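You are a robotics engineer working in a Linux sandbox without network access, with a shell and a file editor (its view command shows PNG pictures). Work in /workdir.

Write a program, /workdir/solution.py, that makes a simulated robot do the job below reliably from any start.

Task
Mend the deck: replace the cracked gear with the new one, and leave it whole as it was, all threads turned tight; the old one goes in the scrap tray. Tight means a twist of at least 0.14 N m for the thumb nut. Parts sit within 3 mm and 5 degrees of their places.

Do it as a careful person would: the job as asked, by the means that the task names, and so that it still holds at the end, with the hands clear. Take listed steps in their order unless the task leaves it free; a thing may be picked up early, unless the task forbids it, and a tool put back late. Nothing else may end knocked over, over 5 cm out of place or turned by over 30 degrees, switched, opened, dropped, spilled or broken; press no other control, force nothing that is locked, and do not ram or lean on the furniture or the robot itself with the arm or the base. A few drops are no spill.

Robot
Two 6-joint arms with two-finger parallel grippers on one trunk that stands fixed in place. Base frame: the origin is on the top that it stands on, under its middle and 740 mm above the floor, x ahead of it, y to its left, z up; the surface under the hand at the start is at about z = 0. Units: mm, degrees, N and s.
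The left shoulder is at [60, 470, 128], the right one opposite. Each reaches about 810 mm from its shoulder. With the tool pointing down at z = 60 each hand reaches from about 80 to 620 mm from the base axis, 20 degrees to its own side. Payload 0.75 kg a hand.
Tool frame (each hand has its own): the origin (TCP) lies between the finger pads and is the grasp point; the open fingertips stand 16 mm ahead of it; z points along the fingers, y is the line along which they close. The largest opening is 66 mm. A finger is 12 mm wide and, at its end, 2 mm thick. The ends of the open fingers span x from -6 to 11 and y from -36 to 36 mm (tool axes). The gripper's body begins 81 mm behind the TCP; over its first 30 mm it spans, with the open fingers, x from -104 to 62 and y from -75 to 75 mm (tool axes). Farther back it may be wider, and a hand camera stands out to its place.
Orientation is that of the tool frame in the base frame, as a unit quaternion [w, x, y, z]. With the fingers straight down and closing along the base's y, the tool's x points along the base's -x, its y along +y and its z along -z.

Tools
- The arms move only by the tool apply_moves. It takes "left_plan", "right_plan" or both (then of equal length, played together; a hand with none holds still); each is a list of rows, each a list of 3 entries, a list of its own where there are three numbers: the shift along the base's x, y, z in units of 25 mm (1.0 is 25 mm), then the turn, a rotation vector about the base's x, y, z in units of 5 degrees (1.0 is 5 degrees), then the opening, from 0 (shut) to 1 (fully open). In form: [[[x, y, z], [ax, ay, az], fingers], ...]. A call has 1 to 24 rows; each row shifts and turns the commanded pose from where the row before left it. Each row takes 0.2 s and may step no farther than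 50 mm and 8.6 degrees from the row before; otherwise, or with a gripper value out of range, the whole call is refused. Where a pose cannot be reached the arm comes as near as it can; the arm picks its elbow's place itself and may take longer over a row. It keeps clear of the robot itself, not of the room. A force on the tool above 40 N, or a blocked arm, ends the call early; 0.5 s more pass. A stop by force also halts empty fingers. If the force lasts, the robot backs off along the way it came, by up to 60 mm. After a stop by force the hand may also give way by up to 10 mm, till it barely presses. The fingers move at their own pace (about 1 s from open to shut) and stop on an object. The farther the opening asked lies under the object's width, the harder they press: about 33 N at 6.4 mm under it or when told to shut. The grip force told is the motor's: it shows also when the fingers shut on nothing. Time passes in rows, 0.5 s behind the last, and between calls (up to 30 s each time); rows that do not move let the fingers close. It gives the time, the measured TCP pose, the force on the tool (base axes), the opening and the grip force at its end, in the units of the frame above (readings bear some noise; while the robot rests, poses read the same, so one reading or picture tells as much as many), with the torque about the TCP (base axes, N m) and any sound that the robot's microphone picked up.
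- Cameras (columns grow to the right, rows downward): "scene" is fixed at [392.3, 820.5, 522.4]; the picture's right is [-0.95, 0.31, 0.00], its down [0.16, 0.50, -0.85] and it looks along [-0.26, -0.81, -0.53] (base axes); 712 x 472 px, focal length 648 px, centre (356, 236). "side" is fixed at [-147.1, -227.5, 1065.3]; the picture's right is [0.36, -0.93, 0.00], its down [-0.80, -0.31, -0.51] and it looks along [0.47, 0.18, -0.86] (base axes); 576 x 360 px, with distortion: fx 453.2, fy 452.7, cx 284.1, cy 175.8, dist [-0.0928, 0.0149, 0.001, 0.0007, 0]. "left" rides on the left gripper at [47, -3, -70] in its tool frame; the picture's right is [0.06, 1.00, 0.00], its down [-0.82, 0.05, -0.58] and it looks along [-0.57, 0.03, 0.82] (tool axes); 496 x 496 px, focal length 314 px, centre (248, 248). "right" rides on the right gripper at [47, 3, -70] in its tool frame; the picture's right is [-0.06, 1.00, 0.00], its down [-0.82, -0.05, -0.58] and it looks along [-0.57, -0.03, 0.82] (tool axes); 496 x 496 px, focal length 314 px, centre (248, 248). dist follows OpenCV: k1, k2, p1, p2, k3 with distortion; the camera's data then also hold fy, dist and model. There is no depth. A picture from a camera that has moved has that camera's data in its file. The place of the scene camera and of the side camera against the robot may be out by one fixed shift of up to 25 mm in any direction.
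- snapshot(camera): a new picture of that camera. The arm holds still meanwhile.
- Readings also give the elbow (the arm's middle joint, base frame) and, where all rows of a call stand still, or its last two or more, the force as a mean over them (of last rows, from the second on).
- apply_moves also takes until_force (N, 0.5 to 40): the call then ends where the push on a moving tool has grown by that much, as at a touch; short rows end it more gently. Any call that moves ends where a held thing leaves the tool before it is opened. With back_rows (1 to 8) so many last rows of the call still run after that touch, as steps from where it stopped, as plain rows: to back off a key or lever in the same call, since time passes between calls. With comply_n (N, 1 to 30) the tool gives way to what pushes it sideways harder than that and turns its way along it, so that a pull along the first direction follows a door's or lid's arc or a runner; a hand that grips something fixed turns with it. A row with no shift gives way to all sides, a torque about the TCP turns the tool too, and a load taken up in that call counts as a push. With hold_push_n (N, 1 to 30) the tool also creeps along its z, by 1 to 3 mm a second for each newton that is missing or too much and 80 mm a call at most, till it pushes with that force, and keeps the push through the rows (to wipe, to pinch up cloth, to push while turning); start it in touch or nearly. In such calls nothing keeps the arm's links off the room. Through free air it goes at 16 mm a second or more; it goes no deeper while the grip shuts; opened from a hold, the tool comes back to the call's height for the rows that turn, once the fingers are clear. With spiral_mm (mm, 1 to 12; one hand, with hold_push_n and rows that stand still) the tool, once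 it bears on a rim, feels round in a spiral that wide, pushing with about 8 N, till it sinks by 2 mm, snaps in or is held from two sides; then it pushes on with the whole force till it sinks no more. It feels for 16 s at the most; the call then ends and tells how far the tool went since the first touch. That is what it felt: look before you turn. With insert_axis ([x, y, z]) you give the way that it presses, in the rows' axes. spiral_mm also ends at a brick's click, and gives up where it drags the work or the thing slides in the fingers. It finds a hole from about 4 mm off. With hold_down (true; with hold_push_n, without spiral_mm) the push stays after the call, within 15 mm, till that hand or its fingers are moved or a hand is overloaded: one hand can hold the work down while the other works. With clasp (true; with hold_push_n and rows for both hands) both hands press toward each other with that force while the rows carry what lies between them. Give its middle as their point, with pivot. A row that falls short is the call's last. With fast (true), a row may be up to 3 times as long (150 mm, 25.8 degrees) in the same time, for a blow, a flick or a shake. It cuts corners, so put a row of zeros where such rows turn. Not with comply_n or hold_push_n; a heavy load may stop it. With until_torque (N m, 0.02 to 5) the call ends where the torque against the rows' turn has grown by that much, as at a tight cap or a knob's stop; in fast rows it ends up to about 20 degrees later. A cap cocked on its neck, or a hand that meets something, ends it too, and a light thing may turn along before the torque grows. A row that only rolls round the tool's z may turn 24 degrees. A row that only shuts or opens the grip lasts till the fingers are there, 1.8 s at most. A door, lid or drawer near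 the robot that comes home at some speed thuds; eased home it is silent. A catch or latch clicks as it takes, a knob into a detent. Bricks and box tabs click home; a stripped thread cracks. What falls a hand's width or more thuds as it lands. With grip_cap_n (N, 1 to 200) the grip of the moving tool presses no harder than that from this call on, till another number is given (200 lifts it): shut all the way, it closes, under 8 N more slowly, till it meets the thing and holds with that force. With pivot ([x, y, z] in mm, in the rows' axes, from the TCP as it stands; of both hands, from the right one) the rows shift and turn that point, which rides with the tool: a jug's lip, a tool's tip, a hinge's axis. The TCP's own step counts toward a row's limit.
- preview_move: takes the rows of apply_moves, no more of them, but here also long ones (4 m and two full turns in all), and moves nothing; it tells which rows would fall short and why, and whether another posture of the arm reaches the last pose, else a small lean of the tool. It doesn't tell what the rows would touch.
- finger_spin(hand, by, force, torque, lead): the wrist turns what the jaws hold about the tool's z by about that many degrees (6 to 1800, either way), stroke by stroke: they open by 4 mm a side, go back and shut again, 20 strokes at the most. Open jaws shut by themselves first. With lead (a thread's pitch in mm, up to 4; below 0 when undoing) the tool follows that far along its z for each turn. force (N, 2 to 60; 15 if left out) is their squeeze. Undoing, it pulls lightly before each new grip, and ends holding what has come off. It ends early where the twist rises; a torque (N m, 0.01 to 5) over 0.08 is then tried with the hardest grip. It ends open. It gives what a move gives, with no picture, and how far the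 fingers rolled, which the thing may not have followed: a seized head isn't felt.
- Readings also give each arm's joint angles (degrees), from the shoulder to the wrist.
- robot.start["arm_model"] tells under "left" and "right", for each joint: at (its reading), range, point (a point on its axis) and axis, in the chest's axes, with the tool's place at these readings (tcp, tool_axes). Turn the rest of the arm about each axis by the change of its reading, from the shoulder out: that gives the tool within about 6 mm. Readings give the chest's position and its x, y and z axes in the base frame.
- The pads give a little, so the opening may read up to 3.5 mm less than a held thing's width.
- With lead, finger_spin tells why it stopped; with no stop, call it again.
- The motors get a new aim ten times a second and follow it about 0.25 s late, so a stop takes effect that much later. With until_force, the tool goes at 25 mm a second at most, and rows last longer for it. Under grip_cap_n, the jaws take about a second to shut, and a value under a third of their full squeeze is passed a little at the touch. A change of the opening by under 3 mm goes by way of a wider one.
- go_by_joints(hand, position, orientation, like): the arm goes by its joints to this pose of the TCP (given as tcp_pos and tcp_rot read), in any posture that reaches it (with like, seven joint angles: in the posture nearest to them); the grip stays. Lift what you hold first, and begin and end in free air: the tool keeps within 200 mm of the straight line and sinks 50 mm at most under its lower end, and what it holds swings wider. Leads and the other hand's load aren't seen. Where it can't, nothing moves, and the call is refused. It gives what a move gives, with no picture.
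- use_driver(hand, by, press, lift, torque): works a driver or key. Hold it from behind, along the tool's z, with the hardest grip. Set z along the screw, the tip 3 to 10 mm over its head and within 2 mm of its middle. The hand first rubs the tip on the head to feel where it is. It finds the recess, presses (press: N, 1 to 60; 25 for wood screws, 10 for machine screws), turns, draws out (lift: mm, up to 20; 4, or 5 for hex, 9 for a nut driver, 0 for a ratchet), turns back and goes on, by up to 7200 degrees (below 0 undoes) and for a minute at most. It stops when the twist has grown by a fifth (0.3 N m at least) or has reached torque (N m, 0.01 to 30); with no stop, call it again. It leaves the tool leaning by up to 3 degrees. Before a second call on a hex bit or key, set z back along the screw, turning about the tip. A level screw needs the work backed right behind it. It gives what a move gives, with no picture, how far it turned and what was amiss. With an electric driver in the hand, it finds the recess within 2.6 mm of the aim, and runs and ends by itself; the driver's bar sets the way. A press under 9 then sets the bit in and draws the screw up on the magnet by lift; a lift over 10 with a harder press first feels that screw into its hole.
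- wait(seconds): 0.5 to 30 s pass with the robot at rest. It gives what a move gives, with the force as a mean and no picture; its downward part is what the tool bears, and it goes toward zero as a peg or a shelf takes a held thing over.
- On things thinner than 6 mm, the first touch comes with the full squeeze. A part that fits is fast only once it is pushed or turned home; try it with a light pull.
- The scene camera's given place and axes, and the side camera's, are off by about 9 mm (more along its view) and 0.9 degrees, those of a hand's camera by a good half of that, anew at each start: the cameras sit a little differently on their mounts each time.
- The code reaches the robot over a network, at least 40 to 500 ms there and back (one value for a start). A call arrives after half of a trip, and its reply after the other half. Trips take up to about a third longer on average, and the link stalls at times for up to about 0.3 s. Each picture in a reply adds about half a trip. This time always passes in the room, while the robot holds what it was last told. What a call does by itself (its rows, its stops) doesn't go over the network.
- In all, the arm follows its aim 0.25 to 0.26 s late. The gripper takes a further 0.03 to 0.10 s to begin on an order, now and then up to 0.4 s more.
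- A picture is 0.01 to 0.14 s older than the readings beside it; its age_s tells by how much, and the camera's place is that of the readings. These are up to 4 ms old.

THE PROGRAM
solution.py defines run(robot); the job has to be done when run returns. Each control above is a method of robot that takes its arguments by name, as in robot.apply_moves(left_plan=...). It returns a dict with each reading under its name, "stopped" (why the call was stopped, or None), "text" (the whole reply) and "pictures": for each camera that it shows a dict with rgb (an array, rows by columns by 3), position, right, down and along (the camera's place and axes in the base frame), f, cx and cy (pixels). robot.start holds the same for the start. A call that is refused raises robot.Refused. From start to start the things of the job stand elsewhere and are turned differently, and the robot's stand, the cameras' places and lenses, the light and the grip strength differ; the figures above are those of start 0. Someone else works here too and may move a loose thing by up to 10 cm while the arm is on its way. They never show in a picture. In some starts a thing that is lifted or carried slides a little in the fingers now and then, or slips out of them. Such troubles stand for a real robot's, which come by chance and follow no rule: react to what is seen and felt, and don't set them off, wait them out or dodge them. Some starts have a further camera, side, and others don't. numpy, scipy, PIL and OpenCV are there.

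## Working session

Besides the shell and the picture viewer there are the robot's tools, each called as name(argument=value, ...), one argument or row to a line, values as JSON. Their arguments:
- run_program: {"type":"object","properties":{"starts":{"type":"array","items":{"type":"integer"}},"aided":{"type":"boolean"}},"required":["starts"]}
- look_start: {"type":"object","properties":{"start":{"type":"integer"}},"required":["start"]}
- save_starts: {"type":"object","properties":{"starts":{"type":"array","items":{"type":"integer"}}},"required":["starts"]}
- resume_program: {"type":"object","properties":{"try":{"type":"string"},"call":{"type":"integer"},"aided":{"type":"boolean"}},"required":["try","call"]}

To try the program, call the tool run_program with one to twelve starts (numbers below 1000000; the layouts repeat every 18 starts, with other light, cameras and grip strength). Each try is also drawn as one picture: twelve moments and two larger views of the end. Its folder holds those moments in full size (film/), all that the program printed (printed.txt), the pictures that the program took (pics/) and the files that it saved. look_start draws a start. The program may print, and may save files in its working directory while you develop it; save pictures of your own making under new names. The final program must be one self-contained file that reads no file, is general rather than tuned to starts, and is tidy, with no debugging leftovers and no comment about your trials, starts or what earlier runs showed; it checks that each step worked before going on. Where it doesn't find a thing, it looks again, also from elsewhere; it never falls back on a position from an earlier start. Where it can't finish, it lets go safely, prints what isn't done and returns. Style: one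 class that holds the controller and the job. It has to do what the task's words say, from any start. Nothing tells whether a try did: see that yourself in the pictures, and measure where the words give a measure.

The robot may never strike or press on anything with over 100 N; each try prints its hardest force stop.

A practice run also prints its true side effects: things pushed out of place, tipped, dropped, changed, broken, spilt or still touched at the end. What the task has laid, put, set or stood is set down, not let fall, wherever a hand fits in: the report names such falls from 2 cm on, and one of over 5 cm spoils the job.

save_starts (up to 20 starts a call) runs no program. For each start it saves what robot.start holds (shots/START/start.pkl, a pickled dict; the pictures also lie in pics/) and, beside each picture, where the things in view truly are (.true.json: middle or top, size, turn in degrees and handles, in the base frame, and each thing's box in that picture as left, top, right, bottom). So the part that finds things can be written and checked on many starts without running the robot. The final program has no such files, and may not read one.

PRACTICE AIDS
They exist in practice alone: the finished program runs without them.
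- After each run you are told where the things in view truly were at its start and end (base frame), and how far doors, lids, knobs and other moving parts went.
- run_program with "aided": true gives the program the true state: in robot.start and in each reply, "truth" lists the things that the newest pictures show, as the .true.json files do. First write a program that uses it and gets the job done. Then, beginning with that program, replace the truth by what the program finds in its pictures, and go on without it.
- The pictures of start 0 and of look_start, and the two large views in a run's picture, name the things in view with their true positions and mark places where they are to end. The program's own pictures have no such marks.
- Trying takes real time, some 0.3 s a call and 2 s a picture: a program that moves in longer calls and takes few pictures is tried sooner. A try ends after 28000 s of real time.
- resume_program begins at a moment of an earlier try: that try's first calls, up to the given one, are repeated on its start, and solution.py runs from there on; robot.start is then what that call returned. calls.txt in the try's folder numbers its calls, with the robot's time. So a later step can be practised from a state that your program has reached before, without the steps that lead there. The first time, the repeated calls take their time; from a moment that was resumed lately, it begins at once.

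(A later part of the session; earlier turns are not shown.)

```bash
cd /workdir && cat p1_geom.py p2_models.py
```

```text
"""Mend the tape deck: swap its cracked idler gear for the new one.

One arm does the job, guided by its own camera. The camera's place on the hand is measured
from the fingers' outline and the joints' offsets from pictures of the deck. Parts are located
by fitting edge models to the pictures. Units are mm and degrees; poses are 4 x 4 matrices.
"""
from types import SimpleNamespace

import cv2
import numpy as np
from scipy.spatial.transform import Rotation

inv, norm = np.linalg.inv, np.linalg.norm
STILL, UP = np.zeros(6), np.eye(6)[2]


# ---------------------------------------------------------------- geometry

def changed(thing, **fields):
    """A copy with other values in some fields."""
    return SimpleNamespace(**{**vars(thing), **fields})


def pose(R=None, p=(0, 0, 0)):
    T = np.eye(4)
    T[:3, 3] = p
    if R is not None:
        T[:3, :3] = R
    return T


def shift(x=0.0, y=0.0, z=0.0):
    return pose(None, (x, y, z))


def rot(v):
    return cv2.Rodrigues(np.radians(np.asarray(v, float)))[0]


def rotvec(T):
    return Rotation.from_matrix(T[:3, :3]).as_rotvec(degrees=True)


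def nudge(v):
    """The pose given by a rotation vector and a shift."""
    return pose(rot(v[:3]), v[3:])


def shifts(xs, ys, zs):
    """The poses of all shifts on a grid."""
    poses = np.tile(np.eye(4), (len(xs) * len(ys) * len(zs), 1, 1))
    poses[:, :3, 3] = np.stack(np.meshgrid(xs, ys, zs), -1).reshape(-1, 3)
    return poses


def apply(T, points):
    return np.asarray(points, float) @ T[:3, :3].T + T[:3, 3]


def gap(T, goal):
    """The shift and the turn that lead from one pose to another, in the base's axes."""
    return np.r_[goal[:3, 3] - T[:3, 3], rotvec(goal[:3, :3] @ T[:3, :3].T)]


def wrap(angle):
    return (angle + 180) % 360 - 180


def heading(v):
    return np.degrees(np.arctan2(v[1], v[0]))


def unit(angle):
    return np.array([np.cos(np.radians(angle)), np.sin(np.radians(angle)), 0.0])


def standing(p, yaw=0.0):
    return pose(rot([0, 0, yaw]), p)


def yaw_of(T):
    return heading(T[:3, 0])


def level(T, z=None):
    """The pose without its tilt, and at height z if that is given."""
    return standing([*T[:2, 3], T[2, 3] if z is None else z], yaw_of(T))


FLIP = pose(np.diag([-1.0, 1.0, -1.0]))


def hand_pose(p, yaw, lean=(0, 0, 0)):
    """Fingers down with the camera looking toward yaw, then leant by a rotation vector."""
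    return pose(rot(lean) @ rot([0, 0, yaw]), p) @ FLIP


def yaw_and_lean(T):
    axis = np.cross([0, 0, -1], T[:3, 2])
    lean = axis * np.degrees(np.arctan2(norm(axis), -T[2, 2])) / max(norm(axis), 1e-9)
    return heading(-rot(-lean) @ T[:3, 0]), lean


def minimise(misses, v, rounds=6):
    """Gauss-Newton on scaled misses; the later rounds discount the large ones."""
    for k in range(rounds):
        miss = misses(v)
        J = np.transpose([(misses(v + 0.01 * step) - miss) / 0.01 for step in np.eye(len(v))])
        trust = 1 / (1 + (miss / 3) ** 2) if k > 1 else np.ones(len(miss))
        v = v - np.linalg.solve(J.T @ (J * trust[:, None]) + 1e-6 * np.eye(len(v)), J.T @ (trust * miss))
    return v


def forward(chain, q):
    """The tool's pose at these joint angles, and its Jacobian."""
    T, axes, points = np.eye(4), [], []
    for axis, point, angle in zip(chain.axes, chain.points, q - chain.at):
        axes.append(T[:3, :3] @ axis)
        points.append(apply(T, point))
        R = rot(axis * angle)
        T = T @ pose(R, point - R @ point)
    T = T @ chain.tool
    return T, np.vstack([np.radians(np.cross(axes, T[:3, 3] - points)).T, np.transpose(axes)])


def inverse(chain, goal, q):
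    """The joint angles near q that bring the tool to the goal."""
    for _ in range(25):
        T, J = forward(chain, q)
        miss = gap(T, goal)
        if np.abs(miss).max() < 0.003:
            break
        step = np.linalg.solve(J.T @ J + 1e-4 * np.eye(6), J.T @ miss)
        q = q + step * min(1, 20 / np.abs(step).max())
    return q


# ---------------------------------------------------------------- shapes of the things

# A tone weighs red, green and blue so that a shape is higher in it than what lies around it; ANY takes each change.
LIGHT = np.array([1.0, 1.0, 1.0]) / 3
DARK = -LIGHT
WARM = np.array([0.8, 0.2, -1.0])
RED = np.array([1.0, -1.0, 0.0])
ANY = np.zeros(3)

# Tints: the least and the most log(red / green) and log(blue / green), counted from those of the mat.
NEUTRAL_TINT = (0.12, -0.03), (0.34, 0.25)
YELLOW_TINT = (0.2, -2.0), (0.8, -0.15)
RED_TINT = (0.6, -0.3), (3.0, 0.3)


def ring(x, y, radius, count):
    a = np.arange(count) * 2 * np.pi / count
    return np.c_[x + radius * np.cos(a), y + radius * np.sin(a)], np.cos(np.pi / count)


def slab(x0, x1, y0, y1, radius, counts):
    """A rectangle with round corners, its sides cut into so many pieces."""
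    centres = np.array([(x1, y1), (x0, y1), (x0, y0), (x1, y0)]) + radius * np.array([(-1, -1), (1, -1), (1, 1), (-1, 1)])
    outline = []
    for k in range(4):
        a = np.radians(90 * k + np.linspace(0, 90, 4 if radius > 1 else 2))
        arc = radius * np.c_[np.cos(a), np.sin(a)]
        side = np.linspace(centres[k], centres[(k + 1) % 4], counts[k % 2] + 1)[1:-1]
        outline += [centres[k] + arc, side + arc[-1]]
    return np.vstack(outline), 1.0


def prism(shape, z0, z1, rim=None, crease=None, foot=None, opaque=True, weight=1.0, teeth=0.0):
    """An upright convex prism, with the tones of its top's outline, of the edges between faces in view and of its foot."""
    corners, inset = shape
    side = np.roll(corners, -1, 0) - corners
    length = norm(side, axis=1)
    along = side / length[:, None]
    normal = np.c_[along[:, 1], -along[:, 0]]
    centre = corners.mean(0)
    middle = centre + (corners + side / 2 - centre) / inset
    return SimpleNamespace(corners=corners, middle=middle, along=along, normal=normal, length=length, z0=z0, z1=z1,
                           offset=(middle * normal).sum(1), tones=(rim, crease, foot), opaque=opaque, weight=weight,
                           teeth=teeth, centre=centre, size=norm(middle - centre, axis=1).max())


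def hole(x, radius, depth):
    return prism(ring(x, 0, radius, 12), 0, depth, ANY, ANY, ANY, opaque=False)


def moved(shape, x, z):
    """The same prisms shifted along x and z."""
    return [changed(solid, corners=solid.corners + [x, 0], middle=solid.middle + [x, 0], z0=solid.z0 + z, z1=solid.z1 + z,
                    centre=solid.centre + [x, 0], offset=solid.offset + x * solid.normal[:, 0]) for solid in shape]


# The deck's frame: origin on the bench under the gear's shaft, x along the bridge, y toward the reels.
STUD_X = 52.0
PLATE_Z, GEAR_Z, BRIDGE_Z, NUT_Z = 28.9, 33.0, 50.0, 59.0
SHAFT_TOP, STUD_TOP = 54.0, 67.0
DECK = [
    prism(slab(-81.1, 81.1, -43.9, 72.15, 4, (36, 26)), 27, PLATE_Z, LIGHT, LIGHT),     # plate
    prism(slab(-85.2, 85.2, -48.0, 76.2, 6, (24, 18)), 2, 24.1, DARK),                  # case
    prism(slab(-75.9, -48.35, 22.4, 59.85, 0.05, (7, 9)), PLATE_Z, 30.6, WARM, WARM),   # circuit board
    prism(slab(51.5, 73.7, 34.4, 49.8, 0.05, (6, 4)), PLATE_Z, 40.45, DARK),            # counter
    prism(ring(30, 62.05, 6.2, 12), 31, 38.9, DARK),                                    # pinch roller
    prism(slab(-9, 9, 56, 68, 3, (1, 1)), PLATE_Z, 39),                                 # heads
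    prism(slab(-32, -20, 57, 67, 3, (1, 1)), PLATE_Z, 38),
    prism(ring(18, -21, 5.75, 16), 31, 37.1, WARM),                                     # motor pulley
    *(prism(ring(x, 30.1, 15.95, 32), 33, 37.5, DARK, weight=0.2, teeth=2.3) for x in (-21.25, 21.25)),
    *(prism(ring(x, y, 3.5, 8), PLATE_Z, 39) for x, y in ((-55, 52), (-69, 29), (-69, 52))),
    *(prism(ring(x, 0, 5, 8), PLATE_Z, BRIDGE_Z) for x in (-STUD_X, STUD_X)),           # pillars
    *(prism(ring(x, 0, 2.5, 8), BRIDGE_Z, STUD_TOP) for x in (-STUD_X, STUD_X)),        # studs
    prism(ring(0, 0, 2, 8), PLATE_Z, SHAFT_TOP),                                        # shaft
]
NUT = [prism(ring(0, 0, 9.8, 32), 3.5, 12, ANY, ANY, ANY, teeth=0.8), prism(ring(0, 0, 5.6, 16), 0, 3.5, ANY, ANY, ANY, weight=0.6),
       hole(0, 2.75, 12)]
BRIDGE = [prism(slab(-62, 62, -9, 9, 6, (20, 1)), 0, 9, ANY, None, ANY), hole(0, 2.3, 9), hole(-STUD_X, 2.8, 9), hole(STUD_X, 2.8, 9)]
GEAR = [prism(ring(0, 0, 20.1, 40), 0, 5, ANY, None, ANY, teeth=2.3), prism(ring(0, 0, 7.5, 16), 5, 16, ANY, None, ANY, weight=0.5),
        hole(0, 2.2, 16)]
TRAY = [prism(slab(-40, 40, -50, 50, 5, (14, 18)), 0, 20, RED)]
TRAY_FLOOR = 4.0
TRAY_WALLS = [prism(slab(*sides, 0.05, (1, 1)), 0, height) for *sides, height in (
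    (-40, 40, -50, 50, TRAY_FLOOR), (-40, -36, -50, 50, 20), (36, 40, -50, 50, 20), (-40, 40, -50, -46, 20), (-40, 40, 46, 50, 20))]

# Straight edges of a finger's outline in the tool's frame, y from its inner face: ends, samples.
FINGER_EDGES = [((15.56, 17.63, -20), (8.28, 2, 15.82), 14),
                ((8.28, 0, 15.82), (-1.54, 0, 15.82), 6),
                ((-1.54, 0, 15.82), (-20, 5.18, -35), 20)]
FINGER_OUTLINE = [(15.6, 80, -20), (15.6, 17.6, -20), (8.3, 2, 15.8), (8.3, 0, 15.8), (-1.5, 0, 15.8), (-26, 6.8, -52), (-26, 80, -52)]
```

```bash
cd /workdir && cat p3_vision.py
```

```text
# ---------------------------------------------------------------- fitting shapes to pictures

def camera_pose(picture):
    axes = np.array([picture["right"], picture["down"], picture["along"]]).T
    return pose(Rotation.from_matrix(axes).as_matrix(), picture["position"])


def make_view(picture):
    rgb = picture["rgb"]
    return SimpleNamespace(image=cv2.GaussianBlur(rgb.astype(np.float32), (0, 0), 0.7), f=picture["f"],
                           centre=np.array([picture["cx"], picture["cy"]]) - 0.5)


def project(view, points):
    seen = apply(inv(view.camera), points)
    return seen[..., :2] / np.maximum(seen[..., 2:], 1) * view.f + view.centre


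def sample(image, pixels):
    pixels = pixels.astype(np.float32)
    return cv2.remap(image, pixels[..., 0], pixels[..., 1], cv2.INTER_LINEAR, borderMode=cv2.BORDER_REPLICATE)


def in_sight(view, pixels):
    size = np.array(view.hidden.shape[::-1])
    at = np.clip(pixels.round().astype(int), 0, size - 1)
    return ((pixels > 3) & (pixels < size - 4)).all(-1) & ~view.hidden[at[..., 1], at[..., 0]]


def hidden_by(solid, eye, points):
    """Which points lie behind this prism as seen from the eye."""
    planes = np.vstack([np.c_[solid.normal, 0 * solid.offset], [[0, 0, 1], [0, 0, -1]]])
    room = np.r_[solid.offset + 1, solid.z1, -solid.z0] - planes @ eye
    run = (points - eye) @ planes.T
    t = room / np.where(run == 0, 1e-9, run)
    return np.where(run < 0, t, 0).max(1) < np.minimum(np.where(run >= 0, t, 1).min(1), 0.998)


def edge_rows(points, along, tone, length, weight=1.0, teeth=0.0, owner=0):
    """Samples of edges: rows of point, tangent, tone, length, weight, depth of teeth and the prism's number."""
    rows = np.zeros((len(points), 13))
    rows[:, :3], rows[:, 3:3 + along.shape[-1]], rows[:, 6:9], rows[:, 9], rows[:, 10:] = points, along, tone, length, (weight, teeth, owner)
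    return rows


def shape_edges(shape, eye):
    """The samples of a shape's edges that the eye sees."""
    rows = []
    for k, solid in enumerate(shape):
        faces, (rim, crease, foot) = solid.normal @ eye[:2] > solid.offset, solid.tones
        above, below = eye[2] > solid.z1, eye[2] < solid.z0
        for tone, chosen, z in ((rim, faces != above, solid.z1), (crease, faces & above, solid.z1),
                                (foot, faces != below, solid.z0), (crease, faces & below, solid.z0)):
            if tone is not None:
                rows.append(edge_rows(np.c_[solid.middle, 0 * faces + z][chosen], solid.along[chosen], tone, solid.length[chosen],
                                      solid.weight, solid.teeth, k))
        if foot is not None and solid.opaque:
            for corner in solid.corners[faces != np.roll(faces, 1)]:
                heights = np.arange(solid.z0 + 1.5, solid.z1 - 1, 2.5)
                rows.append(edge_rows([(*corner, z) for z in heights], UP[:3], ANY, 2.5, solid.weight, solid.teeth / 2, k))
    rows = np.vstack(rows)
    for k, solid in enumerate(shape):
        if solid.opaque:
            rows = rows[(rows[:, 12] == k) | ~hidden_by(solid, eye, rows[:, :3])]
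    return rows


def finger_edges(opening):
    rows = []
    for side in (1, -1):
        for a, b, count in FINGER_EDGES:
            a, b = ((np.array(end) + [0, opening / 2, 0]) * [1, side, 1] for end in (a, b))
            rows.append(edge_rows(np.linspace(a, b, count + 2)[1:-1], side * (b - a) / norm(b - a), DARK, 1.0))
    return np.vstack(rows)


def edge_slope(change, tone):
    return np.where(tone.any(-1), (change * tone).sum(-1), 0.7 * norm(change, axis=-1))


def find_edges(view, T, rows, reach):
    """Seek each sample's edge across its course, up to reach pixels away.

    Gives rows of the sample's point, the plane in which its edge lies (scaled to pixels),
    the edge's strength, the sample's weight and the half depth of its teeth in pixels.
    """
    pixels = project(view, apply(T, rows[:, :3]))
    along = 10 * (project(view, apply(T, rows[:, :3] + 0.1 * rows[:, 3:6])) - pixels)
    zoom = view.f / apply(inv(view.camera) @ T, rows[:, :3])[:, 2]
    scale = norm(along, axis=1)
    seen = in_sight(view, pixels) & (scale > 0.3 * zoom) & (zoom > 0)
    if not seen.any():
        return np.zeros((0, 10))
    rows, pixels, along, zoom, scale = rows[seen], pixels[seen], along[seen] / scale[seen, None], zoom[seen], scale[seen]
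    across, rough = np.c_[-along[:, 1], along[:, 0]], zoom * rows[:, 11] / 2
    steps = np.arange(-reach - 0.5, reach + 0.51, 0.5)
    line = pixels[:, None] + steps[:, None] * across[:, None]
    spread = (np.clip(0.4 * scale * rows[:, 9], 0.5, 5)[:, None] * along)[:, None]
    width = (np.maximum(rough, 0.5)[:, None] * across)[:, None]
    change = sum(sample(view.image, line + k * spread - width) - sample(view.image, line + k * spread + width)
                 for k in (-1, -0.5, 0, 0.5, 1)) / 5
    slope = edge_slope(change, rows[:, None, 6:9])
    before, here, after, steps = slope[:, :-2], slope[:, 1:-1], slope[:, 2:], steps[1:-1]
    peak = (here >= before) & (here > after) & (here > 2)
    score = peak * np.sqrt(np.abs(here)) * np.exp(-(steps / reach) ** 2)
    best = np.arange(len(rows)), score.argmax(1)
    bend = np.minimum(before[best] - 2 * here[best] + after[best], -1e-6)
    offset = steps[best[1]] + np.clip(0.25 * (before[best] - after[best]) / bend, -0.5, 0.5)
    normal = zoom[:, None] * np.c_[across, -(((pixels - view.centre) * across).sum(1) + offset) / view.f] @ view.camera[:3, :3].T
    strength = rows[:, 10] * peak[best] * np.clip(here[best] / 10, 0, 1)
    return np.c_[rows[:, :3], normal, normal @ view.camera[:3, 3], strength, rows[:, 10], rough]


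def contrast(view, rows, poses, blur):
    """How clearly the blurred picture shows these edges under each of many poses, from 0 to 1."""
    image = cv2.GaussianBlur(view.image, (0, 0), blur)
    pixels, ahead = (project(view, points @ poses[:, :3, :3].transpose(0, 2, 1) + poses[:, None, :3, 3])
                     for points in (rows[:, :3], rows[:, :3] + rows[:, 3:6]))
    across = (ahead - pixels)[..., ::-1] * [-blur, blur] / np.maximum(norm(ahead - pixels, axis=2, keepdims=True), 1e-3)
    slope = edge_slope(sample(image, pixels - across) - sample(image, pixels + across), rows[:, 6:9])
    weight = in_sight(view, pixels) * rows[:, 10]
    return (slope / (np.abs(slope) + 20) * weight).sum(1) / np.maximum(weight.sum(1), rows[:, 10].sum() / 3)


def fit(views, T, edges, reaches, spread):
    """Fit a pose to the pictures, starting from T.

    edges gives the samples for an eye; spread is how far the pose may turn and shift in its own axes.
    """
    start, prior = T, np.diag(1 / np.square(spread, dtype=float))
    for reach in reaches:
        marks = np.vstack([find_edges(view, T, edges(apply(inv(T), view.camera[:3, 3])), reach) for view in views])
        if len(marks) < 8:
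            return SimpleNamespace(pose=start, quality=0.0, count=0, error=np.asarray(spread, float))
        points, normal, (offset, strength, weight, rough) = marks[:, :3], marks[:, 3:6], marks[:, 6:].T
        tolerance = np.maximum(max(0.4, reach / 4), rough / 4)
        for _ in range(4):
            miss = (apply(T, points) * normal).sum(1) - offset
            pull = normal @ T[:3, :3]
            J = np.c_[np.radians(np.cross(points, pull)), pull]
            trust = strength / (1 + (miss / tolerance) ** 2) ** 2 / tolerance ** 2
            away = inv(start) @ T
            stiffness = J.T @ (J * trust[:, None]) + prior
            T = T @ nudge(-np.linalg.solve(stiffness, J.T @ (trust * miss) + prior @ np.r_[rotvec(away), away[:3, 3]]))
    count = strength[np.abs(miss) < np.maximum(1, rough / 2)].sum()
    return SimpleNamespace(pose=T, quality=count / weight.sum(), count=count, error=np.sqrt(np.diag(inv(stiffness))))


def fit_shape(views, T, shape, reaches, spread):
    return fit(views, T, lambda eye: shape_edges(shape, eye), reaches, spread)


def finger_shadow(view, tool):
    """The pixels that the fingers cover."""
    mask = np.zeros(view.image.shape[:2], np.uint8)
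    for side in (1, -1):
        outline = (np.array(FINGER_OUTLINE) + [0, view.opening / 2, 0]) * [1, side, 1]
        cv2.fillPoly(mask, [project(view, apply(tool, outline)).round().astype(np.int32)], 1)
    return cv2.dilate(mask, np.ones((7, 7), np.uint8)) > 0


def corners_of(solid):
    return np.vstack([np.c_[solid.corners, np.full(len(solid.corners), z)] for z in (solid.z0, solid.z1)])


def shape_shadow(view, T, shape, margin):
    """The pixels that a shape covers, and so many more round them."""
    mask = np.zeros(view.image.shape[:2], np.uint8)
    for solid in shape:
        cv2.fillConvexPoly(mask, cv2.convexHull(project(view, apply(T, corners_of(solid))).round().astype(np.int32)), 1)
    return cv2.dilate(mask, np.ones((2 * margin + 1, 2 * margin + 1), np.uint8)) > 0


def outside(solid, yaw, points):
    """How far these points of a level plane lie outside a prism that is turned by yaw."""
    return (points @ (solid.normal @ rot([0, 0, yaw])[:2, :2].T).T - solid.offset).max(-1)


def square_grid(reach, step):
    return np.dstack(np.meshgrid(*[np.arange(-int(reach / step), int(reach / step) + 1) * step] * 2, indexing="ij"))


def share(mask, zone):
    """For each cell, the share of a zone around it that lies in the mask."""
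    return cv2.filter2D(mask.astype(np.float32), -1, (zone / zone.sum()).astype(np.float32), borderType=cv2.BORDER_CONSTANT)


def depth_in(things, points):
    """How deep these points lie in the bench or in one of the things (poses and shapes); below zero in free air."""
    depth = -points[..., 2]
    for T, shape in things:
        own = apply(inv(T), points)
        for solid in shape:
            near = (own[..., 2] < solid.z1 + 12) & (norm(own[..., :2] - solid.centre, axis=-1) < solid.size + 12) & solid.opaque
            x, y, z = own[near].T
            depth[near] = np.maximum(depth[near], np.min([-outside(solid, 0, np.c_[x, y]), z - solid.z0, solid.z1 - z], axis=0))
    return depth


def points_in(shape, levels, step=4.0):
    """A grid of points in each prism of a shape, at these shares of its height."""
    grid = square_grid(64, step).reshape(-1, 2)
    return np.array([(*point, solid.z0 + level * (solid.z1 - solid.z0)) for solid in shape if solid.opaque
                     for point in grid[outside(solid, 0, grid) < -1.5] for level in levels])


def surface_of(shape):
    return np.vstack([points_in(shape, (0, 1)), *(corners_of(solid) for solid in shape)])


def middle_of(shape):
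    """The pose of the middle of a shape's main body."""
    return shift(z=(shape[0].z0 + shape[0].z1) / 2)


def all_turns(part):
    """The ways in which a part may lie, closely spaced."""
    if part.round:
        return [rot(tilt * unit(way)) for tilt in range(0, 181, 15)
                for way in np.linspace(0, 360, max(1, round(24 * np.sin(np.radians(tilt)))), endpoint=False)]
    return [rot([0, 0, yaw]) @ rot([0, pitch, 0]) @ rot([roll, 0, 0])
            for yaw in range(0, 180, 3) for pitch in range(-48, 49, 8) for roll in (0, 90)]


def edge_volumes(image):
    """For a picture laid on a stack of level planes, how clearly each point lies on an edge of each of twelve headings."""
    along_x, along_y = np.gradient(image, axis=(0, 1))
    slopes = np.array([norm(along_x * float(way[1]) - along_y * float(way[0]), axis=-1) for way in map(unit, range(0, 180, 15))])
    clearness = slopes / (slopes + 6)
    return clearness - 0.6 * np.roll(clearness, 6, axis=0)


def chroma(image):
    return np.log((image[..., ::2] + 4) / (image[..., 1:2] + 4))


def from_above(view, xs, ys, z):
    """The picture laid on a level plane (rows along x, columns along y), and where it shows that plane."""
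    points = np.dstack([*np.meshgrid(xs, ys, indexing="ij"), np.full((len(xs), len(ys)), z)])
    pixels = project(view, points)
    return sample(view.image, pixels), in_sight(view, pixels) & ((points - view.camera[:3, 3]) @ view.camera[:3, 2] > 20)


def clearance(free):
    """For each cell of a map, how many mm it lies from the nearest one that isn't free."""
    return cv2.distanceTransform(np.pad(free, 1).astype(np.uint8), cv2.DIST_L2, 5)[1:-1, 1:-1] * CELL
```

```bash
cd /workdir && cat p4_arm.py p5_see.py
```

```text
# ---------------------------------------------------------------- the job

JOINTS = [0, 1, 3, 4, 5, 6]
DEAD_BAND = np.array([0.06, 0.55, 0.28, 0.22, 0.05, 0.05])    # a joint's command leads it by this much
SAG = np.array([0, 0.115, 0.063, 0, 0, 0])                    # and by this much more for each mm of lift per degree
STIFFNESS = np.array([0.8, 2.7, 3.8, 0.7, 1.7, 0.13])         # N m per degree
WRIST_REACH, TOOL_LENGTH = 596.0, 200.0
WRIST_TURN = 160.0
FULL_OPENING, TIP_AHEAD = 66.0, 15.8
TRAVEL_Z = 112.0

# The bench's map, and the places (distance and bearing from the shoulder) from which it is surveyed.
CELL = 4.0
MAP_X, MAP_Y = np.arange(-100, 700, CELL), np.arange(-300, 700, CELL)
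MAP = np.dstack(np.meshgrid(MAP_X, MAP_Y, indexing="ij"))
SURVEY_Z = 320.0
SURVEY = [(150, 0), (140, -45), (130, -85), (330, -80), (440, -58), (340, -40)]

VOXEL = np.array([2.0, 2.0, 3.0])   # the grid on which a fallen part is sought

WORK_RADII = 162.0, 510.0   # between these distances from the shoulder the hand works well on the deck
LONGEST_SLIDE = 40.0
LOOSE_NUT_Z = 63.8          # where a nut rests on its stud before the thread takes
STROKE, PITCH = 235.0, 0.8
SNUG, TIGHT = 0.09, 0.14
ATTEMPTS = 6


def loose_part(name, shape, tint, grip_z=0.0, width=0.0, seat=None, entry=0.0, fitted=False, round=True):
    """A thing of the job.

    grip_z is the grasp point's height over its foot, seat its place on the deck,
    and entry the height at which its foot meets the pin that leads it there.
    """
    return SimpleNamespace(name=name, shape=shape, tint=tint, grip_z=grip_z, width=width, seat=seat, entry=entry,
                           fitted=fitted, round=round, pose=None)


class DeckRepair:
    """The arm's controller and the steps of the repair."""

    def __init__(self, robot):
        self.robot = robot
        self.reading = robot.start
        self.mat = self.deck = self.held = self.in_hand = None
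        self.clear, self.troubled = np.zeros(MAP.shape[:2], bool), False
        self.nuts = [loose_part("thumb nut", NUT, YELLOW_TINT, 16.5, 18.8, shift(x, 0, NUT_Z), STUD_TOP, True)
                     for x in (-STUD_X, STUD_X)]
        self.bridge = loose_part("bridge", BRIDGE, NEUTRAL_TINT, 16.5, 17.3, shift(z=BRIDGE_Z), STUD_TOP, True, False)
        self.old_gear = loose_part("cracked gear", GEAR, YELLOW_TINT, 21.5, 13.7, shift(z=GEAR_Z), SHAFT_TOP, True)
        self.new_gear = loose_part("new gear", GEAR, NEUTRAL_TINT, 21.5, 13.7, shift(z=GEAR_Z), SHAFT_TOP)
        self.tray = loose_part("scrap tray", TRAY, RED_TINT, round=False)
        self.parts = [*self.nuts, self.bridge, self.old_gear, self.new_gear, self.tray]

    # ------------------------------------------------------------ the arm

    def use(self, side):
        """Make this arm the one that all further moves and pictures refer to."""
        start = self.robot.start
        model, chest = start["arm_model"][side], np.round(start["chest position"])
        axes = np.array(model["axis"])[JOINTS]
        tool = pose(Rotation.from_matrix(np.transpose(model["tool_axes"])).as_matrix(), model["tcp"] + chest)
        self.chain = SimpleNamespace(axes=axes / norm(axes, axis=1)[:, None], at=np.array(model["at"])[JOINTS],
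                                     points=np.array(model["point"])[JOINTS] + chest, tool=tool)
        self.side, self.shoulder = side, self.chain.points[1]
        self.given_mount = inv(tool) @ camera_pose(start["pictures"][side])
        self.mount = self.given_mount
        self.offsets, self.slack = np.zeros(6), np.zeros(6)
        self.opening, self.roll_axis = FULL_OPENING, -UP[:3]
        self.q = self.read_joints()

    def read(self, name):
        return np.array(self.reading[f"{self.side}_{name}"], float)

    def read_joints(self):
        """The joint angles, refined by the finer reading of the tool's pose."""
        q = self.read("joint angles")[JOINTS]
        T, J = forward(self.chain, q)
        told = pose(Rotation.from_quat(np.roll(self.read("tcp_rot"), -1)).as_matrix(), self.read("tcp_pos"))
        weights = 1 / np.repeat([0.1, 0.06], 3) ** 2
        return q + np.linalg.solve(J.T @ (J * weights[:, None]) + np.eye(6) / 0.04 ** 2, J.T @ (weights * gap(T, told)))

    @property
    def tool(self):
        """Where the tool truly is."""
        return forward(self.chain, self.q + self.offsets)[0]

    def bearing(self, T):
        return heading(T[:2, 3] - self.shoulder[:2])

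    def radius(self, T):
        return norm(T[:2, 3] - self.shoulder[:2])

    def within_reach(self, T):
        """The pose, leant away from the shoulder by as little as brings the wrist within reach."""
        axis = -unit(self.bearing(T) + 90)
        for angle in np.arange(0, 60, 0.2):
            leant = pose(rot(axis * angle) @ T[:3, :3], T[:3, 3])
            if norm(apply(leant, [0, 0, -TOOL_LENGTH]) - self.shoulder) <= WRIST_REACH:
                break
        return leant

    def path(self, start, goal, pace):
        """Poses on the straight way to the goal, turning so that the wrist never passes its stop."""
        ends = []
        for T in (start, goal):
            yaw, lean = yaw_and_lean(T)
            ends.append(np.r_[T[:3, 3], self.bearing(T) + wrap(yaw - self.bearing(T)), lean])
        way = ends[1] - ends[0]
        count = int(max(1, np.ceil(norm(way[:3]) / pace), np.ceil(norm(way[3:]) / 7.8)))
        return [self.within_reach(hand_pose(v[:3], v[3], v[4:])) for v in np.linspace(*ends, count + 1)[1:]]

    def call(self, control, **arguments):
        self.reading = getattr(self.robot, control)(**arguments)
        self.q = self.read_joints()
        if self.reading["stopped"]:
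            self.slack, self.roll_axis = np.zeros(6), forward(self.chain, self.q)[0][:3, 2]
        if self.held and not self.holds(self.held):
            part, self.held = self.held, None
            part.pose = level(self.tool @ self.in_hand, 0)
            raise RuntimeError(f"the {part.name} slipped out of the fingers")
        return self.reading

    def holds(self, part):
        return abs(self.read("gripper_width") - part.width) < 3

    def row(self, step):
        return [(step[:3] / 25).tolist(), (step[3:] / 5).tolist(), self.opening / FULL_OPENING]

    def rows(self, step, longest=8.5):
        """The rows that shift and turn the command by this step."""
        count = int(np.ceil(max(norm(step[:3]) / 49, norm(step[3:]) / longest, 1e-6)))
        self.roll_axis = rot(step[3:]) @ self.roll_axis
        return [self.row(step / count)] * count

    def roll_rows(self, angle, longest=23.6):
        """The rows that turn the wrist alone; positive is anticlockwise as seen from above."""
        return self.rows(np.r_[0, 0, 0, -self.roll_axis * angle], longest)

    def finger_rows(self, opening):
        self.opening = opening
        return self.rows(STILL)

    def play(self, rows, **limits):
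        """Play rows. True if they ended at a limit of torque; any other stop is a trouble."""
        for k in range(0, len(rows), 24):
            stopped = self.call("apply_moves", **{self.side + "_plan": rows[k:k + 24]}, **limits)["stopped"]
            if stopped and limits and "torque" in stopped:
                return True
            if stopped:
                raise RuntimeError(f"the arm was stopped ({stopped.split(';')[0]})")
        return False

    def step(self, steps):
        self.play([row for step in steps for row in self.rows(step)])

    def command_for(self, q, slack):
        """The commanded pose under which the soft joints come to rest at these angles."""
        return forward(self.chain, q + slack + SAG * forward(self.chain, q)[1][2])[0]

    def lean_on(self, force):
        """The command's step under which a tool that is held fast pushes with this force, and no other."""
        J = forward(self.chain, self.q)[1]
        return J @ (np.degrees(J[:3]).T @ force / 1000 / STIFFNESS)

    def steps_along(self, poses):
        """The command's steps that lead the tool along these poses, and the joints' aims at the end."""
        q, slack = self.q, self.slack
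        aims = [self.command_for(q, slack)]
        for T in poses:
            ahead = inverse(self.chain, T, q + self.offsets) - self.offsets
            slack = np.where(np.abs(ahead - q) > 0.03, np.sign(ahead - q) * DEAD_BAND, slack)
            q = ahead
            aims.append(self.command_for(q, slack))
        return [gap(a, b) for a, b in zip(aims, aims[1:])], q + slack

    def follow(self, poses):
        """Send the tool along these poses."""
        steps, aims = self.steps_along(poses)
        self.step(steps + [STILL])
        self.slack = np.clip(aims - self.q, -DEAD_BAND, DEAD_BAND)

    def move(self, goal, pace=20.0):
        self.follow(self.path(self.tool, goal, pace))

    def way_over(self, goal, height):
        """The poses that lead up to the height of travel and on to a place above the goal."""
        start, poses = self.tool, []
        if start[2, 3] < TRAVEL_Z - 6:
            poses = self.path(start, shift(z=TRAVEL_Z - start[2, 3]) @ start, 25)
        return poses + self.path(poses[-1] if poses else start, shift(z=height - goal[2, 3]) @ goal, 40)

    def travel(self, goal, height=TRAVEL_Z):
        self.follow(self.way_over(goal, height))

    def can_reach(self, goal):
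        """Whether the hand gets to this pose, and a little nearer to the shoulder, without meeting the robot."""
        way = self.way_over(goal, TRAVEL_Z)
        poses = way[::-5][::-1] + [self.within_reach(shift(*unit(self.bearing(goal)) * -k) @ goal) for k in (0, 5)]
        rows = [self.row(step) for step in self.steps_along(poses)[0]]
        return "fall short" not in self.robot.preview_move(**{self.side + "_plan": rows})["text"]

    def settle(self, goal, across=0.5, height=1.0, turn=0.8):
        """Close in on a pose from above, by small hops that always load the joints the same way."""
        goal = self.within_reach(goal)
        for k in range(12):
            miss = gap(self.tool, goal)
            if max(norm(miss[:2]) / across, abs(miss[2]) / height, norm(miss[3:5]) / 0.8, abs(miss[5]) / turn) < 1 + k ** 2 / 80:
                return
            self.step([miss * (0.8 if k < 2 else 0.6) + 8 * UP, STILL, -4 * UP, -4 * UP, STILL])
        raise RuntimeError("the hand didn't get to its place")

    def set_fingers(self, opening):
        self.play(self.finger_rows(min(opening, FULL_OPENING)))

    @property
    def push(self):
        """How hard the tool presses down."""
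        return self.read("wrist_force")[2]
    # ------------------------------------------------------------ seeing

    def look(self):
        """A picture of the hand's camera, with the joint angles and the camera's true pose."""
        picture = self.robot.snapshot(camera=self.side)["pictures"][self.side]
        view = make_view(picture)
        self.q = view.q = inverse(self.chain, camera_pose(picture) @ inv(self.given_mount), self.q)
        view.opening = float(self.read("gripper_width"))
        self.place_view(view)
        return view

    def place_view(self, view):
        tool = forward(self.chain, view.q + self.offsets)[0]
        view.camera = tool @ self.mount
        view.hidden = view.fingers = finger_shadow(view, tool)
        if self.held:
            view.hidden = view.fingers | shape_shadow(view, tool @ self.in_hand, self.held.shape, 6)

    def measure_mount(self, view):
        """Fit the fingers' outline; gives the camera's pose on the hand and the fit's quality."""
        view = changed(view, camera=np.eye(4), hidden=np.zeros_like(view.hidden))
        rows = finger_edges(view.opening)
        rows[:, :3], rows[:, 3:6] = apply(inv(self.given_mount), rows[:, :3]), rows[:, 3:6] @ self.given_mount[:3, :3]
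        guesses = shifts(range(-12, 13), range(-12, 13), range(-26, 27, 2))
        found = fit([view], guesses[contrast(view, rows, guesses, 3).argmax()], lambda eye: rows, (8, 6, 3, 2), (0.4, 0.4, 0.4, 4, 4, 8))
        return self.given_mount @ inv(found.pose), found.quality

    def learn_mat(self, views):
        tints = np.vstack([chroma(view.image)[~view.hidden & (view.image[..., 1] > 50)][::7] for view in views])
        self.mat = np.median(tints[(tints[:, 0] < -0.12) & (tints[:, 1] < 0)], axis=0)

    def is_mat(self, image):
        return (norm(chroma(image) - self.mat, axis=-1) < 0.11) & (image[..., 1] > 30)

    def has_tint(self, image, tint):
        tints = chroma(image) - self.mat
        return ((tints > tint[0]) & (tints < tint[1])).all(-1)

    def map_bench(self, view):
        """Which cells of the map this picture shows, and which of them as bare mat."""
        image, seen = from_above(view, MAP_X, MAP_Y, 0)
        return seen, seen & self.is_mat(image)

    def note_bench(self, view, around):
        """Bring the map up to date near a place."""
        seen, mat = self.map_bench(view)
        self.clear = np.where(seen & (norm(MAP - around[:2, 3], axis=2) < 80), mat, self.clear)

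    def deck_shape(self):
        return DECK + [solid for part in self.parts if part.fitted for solid in moved(part.shape, part.seat[0, 3], part.seat[2, 3])]

    def seek_deck(self, view):
        """Search a whole picture for the deck; the best fit, or None."""
        xs, ys = (view.camera[k, 3] + np.arange(-450, 451, 3.0) for k in (0, 1))
        image, seen = from_above(view, xs, ys, PLATE_Z)
        mat = self.is_mat(image) & seen
        if mat.sum() < 500:
            return None
        dark = seen & (image.max(2) < 0.65 * np.median(image[mat][:, 1]))
        matness, darkness = (seen * (2.0 * mask - 1) for mask in (mat, dark))
        grid, guesses = square_grid(135, 3.0), []
        for yaw in range(0, 360, 8):
            x, y = grid @ unit(yaw)[:2], grid @ unit(yaw + 90)[:2]
            out = np.maximum(np.abs(x) - 85, np.abs(y - 14) - 62)
            reels, bare = np.hypot(np.abs(x) - 21, y - 30) < 15, (out < -8) & (y < -22)
            score = (share(matness, (out > 8) & (out < 24)) - share(matness, out < -3)
                     + (share(darkness, reels) - share(darkness, bare)) / 2)
            i, j = np.unravel_index(score.argmax(), score.shape)
            guesses.append((score[i, j], standing([xs[i], ys[j], 0], yaw)))
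        best = max((fit_shape([view], guess, self.deck_shape(), (16, 12, 8, 6, 4, 3, 2, 2), (4, 4, 8, 15, 15, 15))
                    for _, guess in sorted(guesses, key=lambda guess: -guess[0])[:5]), key=lambda found: found.quality)
        return best if best.quality > 0.6 and best.count > 100 else None

    def fit_deck(self, view, slack=1.0):
        """Fit the deck near its last place; slack widens how far its tilt and height may differ."""
        best = None
        for reaches, turn, slide in (((4, 3, 2, 2), 0.5, 2), ((12, 8, 5, 3, 2, 2), 2, 6), ((30, 20, 12, 8, 5, 3, 2, 2), 4, 12)):
            found = fit_shape([view], self.deck, self.deck_shape(), reaches, (0.1 * slack, 0.1 * slack, turn, slide, slide, 0.25 * slack))
            if best is None or found.quality > best.quality:
                best = found
            if best.quality > 0.8:
                break
        return best

    def calibrate(self, sightings, mount):
        """Find the joints' offsets and the camera's tilt that best explain these fits of the deck."""
        first = sightings[0][1].pose
        middle = shift(z=45)
        spread = np.r_[0.01, 1.5, 1.5, 2.5, 2.5, 2.5, 0.3, 0.3, 0.3, 0.2, 0.2, 0.3]
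        about_tips = inv(mount) @ shift(z=10)

        def unpack(v):
            deck = standing([*(first[:2, 3] + v[12:14]), 0], heading(first[:3, 0]) + v[14])
            return v[:6], mount @ about_tips @ nudge(v[6:12]) @ inv(about_tips), deck

        def misses(v):
            offsets, camera, deck = unpack(v)
            rows = [gap(deck @ middle, forward(self.chain, view.q + offsets)[0] @ camera @ inv(view.camera) @ found.pose @ middle)
                    / np.hypot(np.roll(found.error, 3) * 2, np.repeat([0.3, 0.15], 3)) for view, found in sightings]
            return np.r_[np.ravel(rows), v[:12] / spread]

        solved = minimise(misses, np.zeros(15))
        self.offsets, self.mount, self.deck = unpack(solved)
        return np.sqrt(np.mean(misses(solved) ** 2))

    def spots(self, view, part, near=None, reach=380):
        """Where a picture shows something of a part's tint and size on the mat: scores and rough poses, the best first."""
        body = part.shape[0]
        cell = float(np.clip(body.size / 10, 1.5 if reach < 200 else 2.0, 2.5 if part is self.bridge else 4.0))
        xs, ys = ((view.camera if near is None else near)[k, 3] + np.arange(-reach, reach, cell) for k in (0, 1))
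        image, seen = from_above(changed(view, hidden=view.hidden | shape_shadow(view, self.deck, DECK[:2], 1)), xs, ys, body.z1)
        seen &= np.hypot(xs[:, None] - view.camera[0, 3], ys - view.camera[1, 3]) < 1.4 * view.camera[2, 3]
        like, mat = seen & self.has_tint(image, part.tint), seen & self.is_mat(image)
        grid, spots = square_grid(body.size + 12, cell), []
        for yaw in (0,) if part.round else range(0, 180, 6):
            out = outside(body, yaw, grid)
            within, around = out < -1, (out > 3) & (out < 11)
            seen_within, seen_around = (np.maximum(share(seen, zone), 0.6) for zone in (within, around))
            score = share(like, within) / seen_within * share(mat, around) / seen_around * (1 - share(like, around) / seen_around)
            for _ in range(4 if part.round else 1):
                i, j = np.unravel_index(score.argmax(), score.shape)
                spots.append((score[i, j], standing([xs[i], ys[j], 0], yaw)))
                score[np.hypot(xs[:, None] - xs[i], ys - ys[j]) < 20] = 0
        return sorted((spot for spot in spots if spot[0] > 0.3 and not self.is_other(part, spot[1])), key=lambda spot: -spot[0])

    def seek_part(self, view, part, near=None, reach=380):
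        """Search a picture for a thing that stands upright on the mat; the best fit, or None."""
        best = None
        for score, guess in self.spots(view, part, near, reach)[:3]:
            found = fit_shape([view], guess, part.shape, (8, 5, 3, 2), (0.2, 0.2, 5, 4, 4, 2))
            found.match = score * found.quality
            if score > 0.4 and found.quality > 0.7 and (not best or found.match > best.match):
                best = found
        return best

    def things_but(self, part):
        """The poses and shapes of the known things other than this part."""
        return [(self.deck, self.deck_shape())] + [(other.pose, TRAY_WALLS if other is self.tray else other.shape) for other in self.parts
                                                   if other is not part and other.pose is not None and not other.fitted]

    def evidence(self, views, part, xs, ys, zs):
        """For each point of a grid: how clearly the pictures show edges of twelve headings, and the inside of this part."""
        sums, count = 0, 0
        for view in views:
            view = changed(view, image=cv2.GaussianBlur(view.image, (0, 0), view.f / view.camera[2, 3]))
            image, seen = (np.stack(layers, 2) for layers in zip(*(from_above(view, xs, ys, z) for z in zs)))
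            sums = sums + seen * np.concatenate([edge_volumes(image), [np.float32(0.3) * self.has_tint(image, part.tint)]])
            count = count + seen.astype(np.float32)
        volumes = sums / np.maximum(count, 3)
        volumes[-1] -= depth_in(self.things_but(part), np.stack(np.meshgrid(xs, ys, zs, indexing="ij"), -1)) > 0.5
        return volumes

    def rough_poses(self, views, part, place, reach):
        """Try a part in every posture at every point of a grid round a place; the likeliest poses, few of them alike."""
        middle = middle_of(part.shape)
        shape = moved(part.shape, 0, -middle[2, 3])
        rim = np.ceil((shape[0].size + 8) / VOXEL).astype(int)
        corner, size = np.r_[place[:2] - reach, -3], (np.array([2 * reach, 2 * reach, 72]) / VOXEL).astype(int)
        volumes = self.evidence(views, part, *(corner[k] + VOXEL[k] * np.arange(-rim[k], size[k] + rim[k]) for k in range(3)))
        volumes, inner, peaks = np.ascontiguousarray(volumes.transpose(0, 3, 1, 2)), points_in(shape, [0.5], max(5, shape[0].size / 6)), []

        def mean(kinds, points):
            return sum(volumes[kind, k:k + size[2], i:i + size[0], j:j + size[1]]
                       for kind, (i, j, k) in zip(kinds, np.round(points / VOXEL).astype(int) + rim)) / len(points)

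        for R in all_turns(part):
            rows = shape_edges(shape, 1000 * R[2])
            rows = rows[np.abs(rows[:, 3:6] @ R[2]) < 0.85]
            rows = rows[::max(1, len(rows) // 36)]
            headings = np.round(heading(R @ rows[:, 3:6].T) / 15).astype(int) % 12
            score = mean(headings, rows[:, :3] @ R.T) + mean([-1] * len(inner), inner @ R.T)
            for _ in range(3):
                k, i, j = np.unravel_index(score.argmax(), score.shape)
                peaks.append((score[k, i, j], pose(R, corner + VOXEL * (i, j, k))))
                score[:, max(i - 7, 0):i + 8, max(j - 7, 0):j + 8] = -9
        chosen, axis = [], 2 if part.round else 0
        for _, T in sorted(peaks, key=lambda peak: -peak[0]):
            near = [other for other in chosen if norm(other[:3, 3] - T[:3, 3]) < 15]
            if len(chosen) < 30 and len(near) < 8 and all(other[:3, 2] @ T[:3, 2] < 0.85 for other in near):
                chosen.append(T)
        return [T @ inv(middle) for T in chosen]

    def judge(self, views, part, guess):
        """Fit a part freely; its merit tells how well its edges and its tint show, and whether something bears it."""
        middle = middle_of(part.shape)
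        found = fit_shape(views, guess @ middle, moved(part.shape, 0, -middle[2, 3]), (5, 3, 2, 2), (12, 8, 3, 3, 3, 3))
        found.pose = found.pose @ inv(middle)
        counts = np.zeros((2, 2))
        for view in views:
            like, within, around = (self.has_tint(view.image, part.tint), *(shape_shadow(view, found.pose, part.shape, k) for k in (0, 5)))
            counts += [[(zone & like).sum(), zone.sum()] for zone in (within & ~view.hidden, around & ~within & ~view.hidden)]
        found.within, found.around = counts[:, 0] / np.maximum(counts[:, 1], 1)
        found.sunk = depth_in(self.things_but(part), apply(found.pose, surface_of(part.shape))).max()
        return found

    def is_other(self, part, T):
        """Whether a like thing is known to lie at this place."""
        return any(other is not part and other.name == part.name and other.pose is not None and not other.fitted
                   and norm(other.pose[:2, 3] - T[:2, 3]) < 15 for other in self.parts)

    def locate(self, views, part, guess, spread):
        """Fit a thing near a guess; its pose, or None."""
        for reaches in ((4, 3, 2, 2), (10, 6, 4, 3, 2), (20, 14, 8, 5, 3, 2)):
            found = fit_shape(views, guess, part.shape, reaches, spread)
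            if found.quality > 0.55 and found.count > 8:
                return found.pose
        return None

    def track_deck(self, view):
        """The deck's pose in this picture, which also becomes its known place; None if it isn't there."""
        found = self.fit_deck(view)
        if found.quality < 0.5 or found.count < 25:
            return None
        self.deck = level(found.pose, 0)
        return found.pose

    def see_held(self, view):
        """Measure how the held part sits in the fingers, where it may slide and swing. False if it isn't seen there."""
        view, pads = changed(view, camera=self.mount, hidden=view.fingers), shift(z=self.held.grip_z - TIP_AHEAD + 4)
        shape, last = moved(self.held.shape, 0, -pads[2, 3]), self.in_hand @ pads
        rows = shape_edges(shape, apply(inv(last), self.mount[:3, 3]))

        def guess(xs, swing):
            poses = shifts(xs, [0], np.arange(-5, 10, 0.5 if len(xs) == 1 else 2)) @ last @ pose(rot([0, swing, 0]))
            scores = contrast(view, rows, poses, 1.5)
            return scores.max(), poses[scores.argmax()]

        # Teeth tell little of a gear's distance, so a gear is first taken to have slid straight down.
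        best = fit_shape([view], guess([0], 0)[1], shape, (4, 3, 2, 2), (0.3, 2, 0.5, 0.06 if self.held.shape is GEAR else 2, 0.3, 3))
        if best.quality < 0.8:
            for _, start in sorted((guess(np.arange(-8, 8.1, 0.8), swing) for swing in range(-28, 29, 4)), key=lambda g: -g[0])[:4]:
                found = fit_shape([view], start, shape, (6, 4, 3, 2, 2), (0.5, 3, 0.5, 2, 0.3, 1))
                if found.quality > max(best.quality + 0.15, 0.65):
                    best = found
        if best.quality > 0.45:
            self.in_hand = best.pose @ inv(pads)
        return best.quality > 0.45
```

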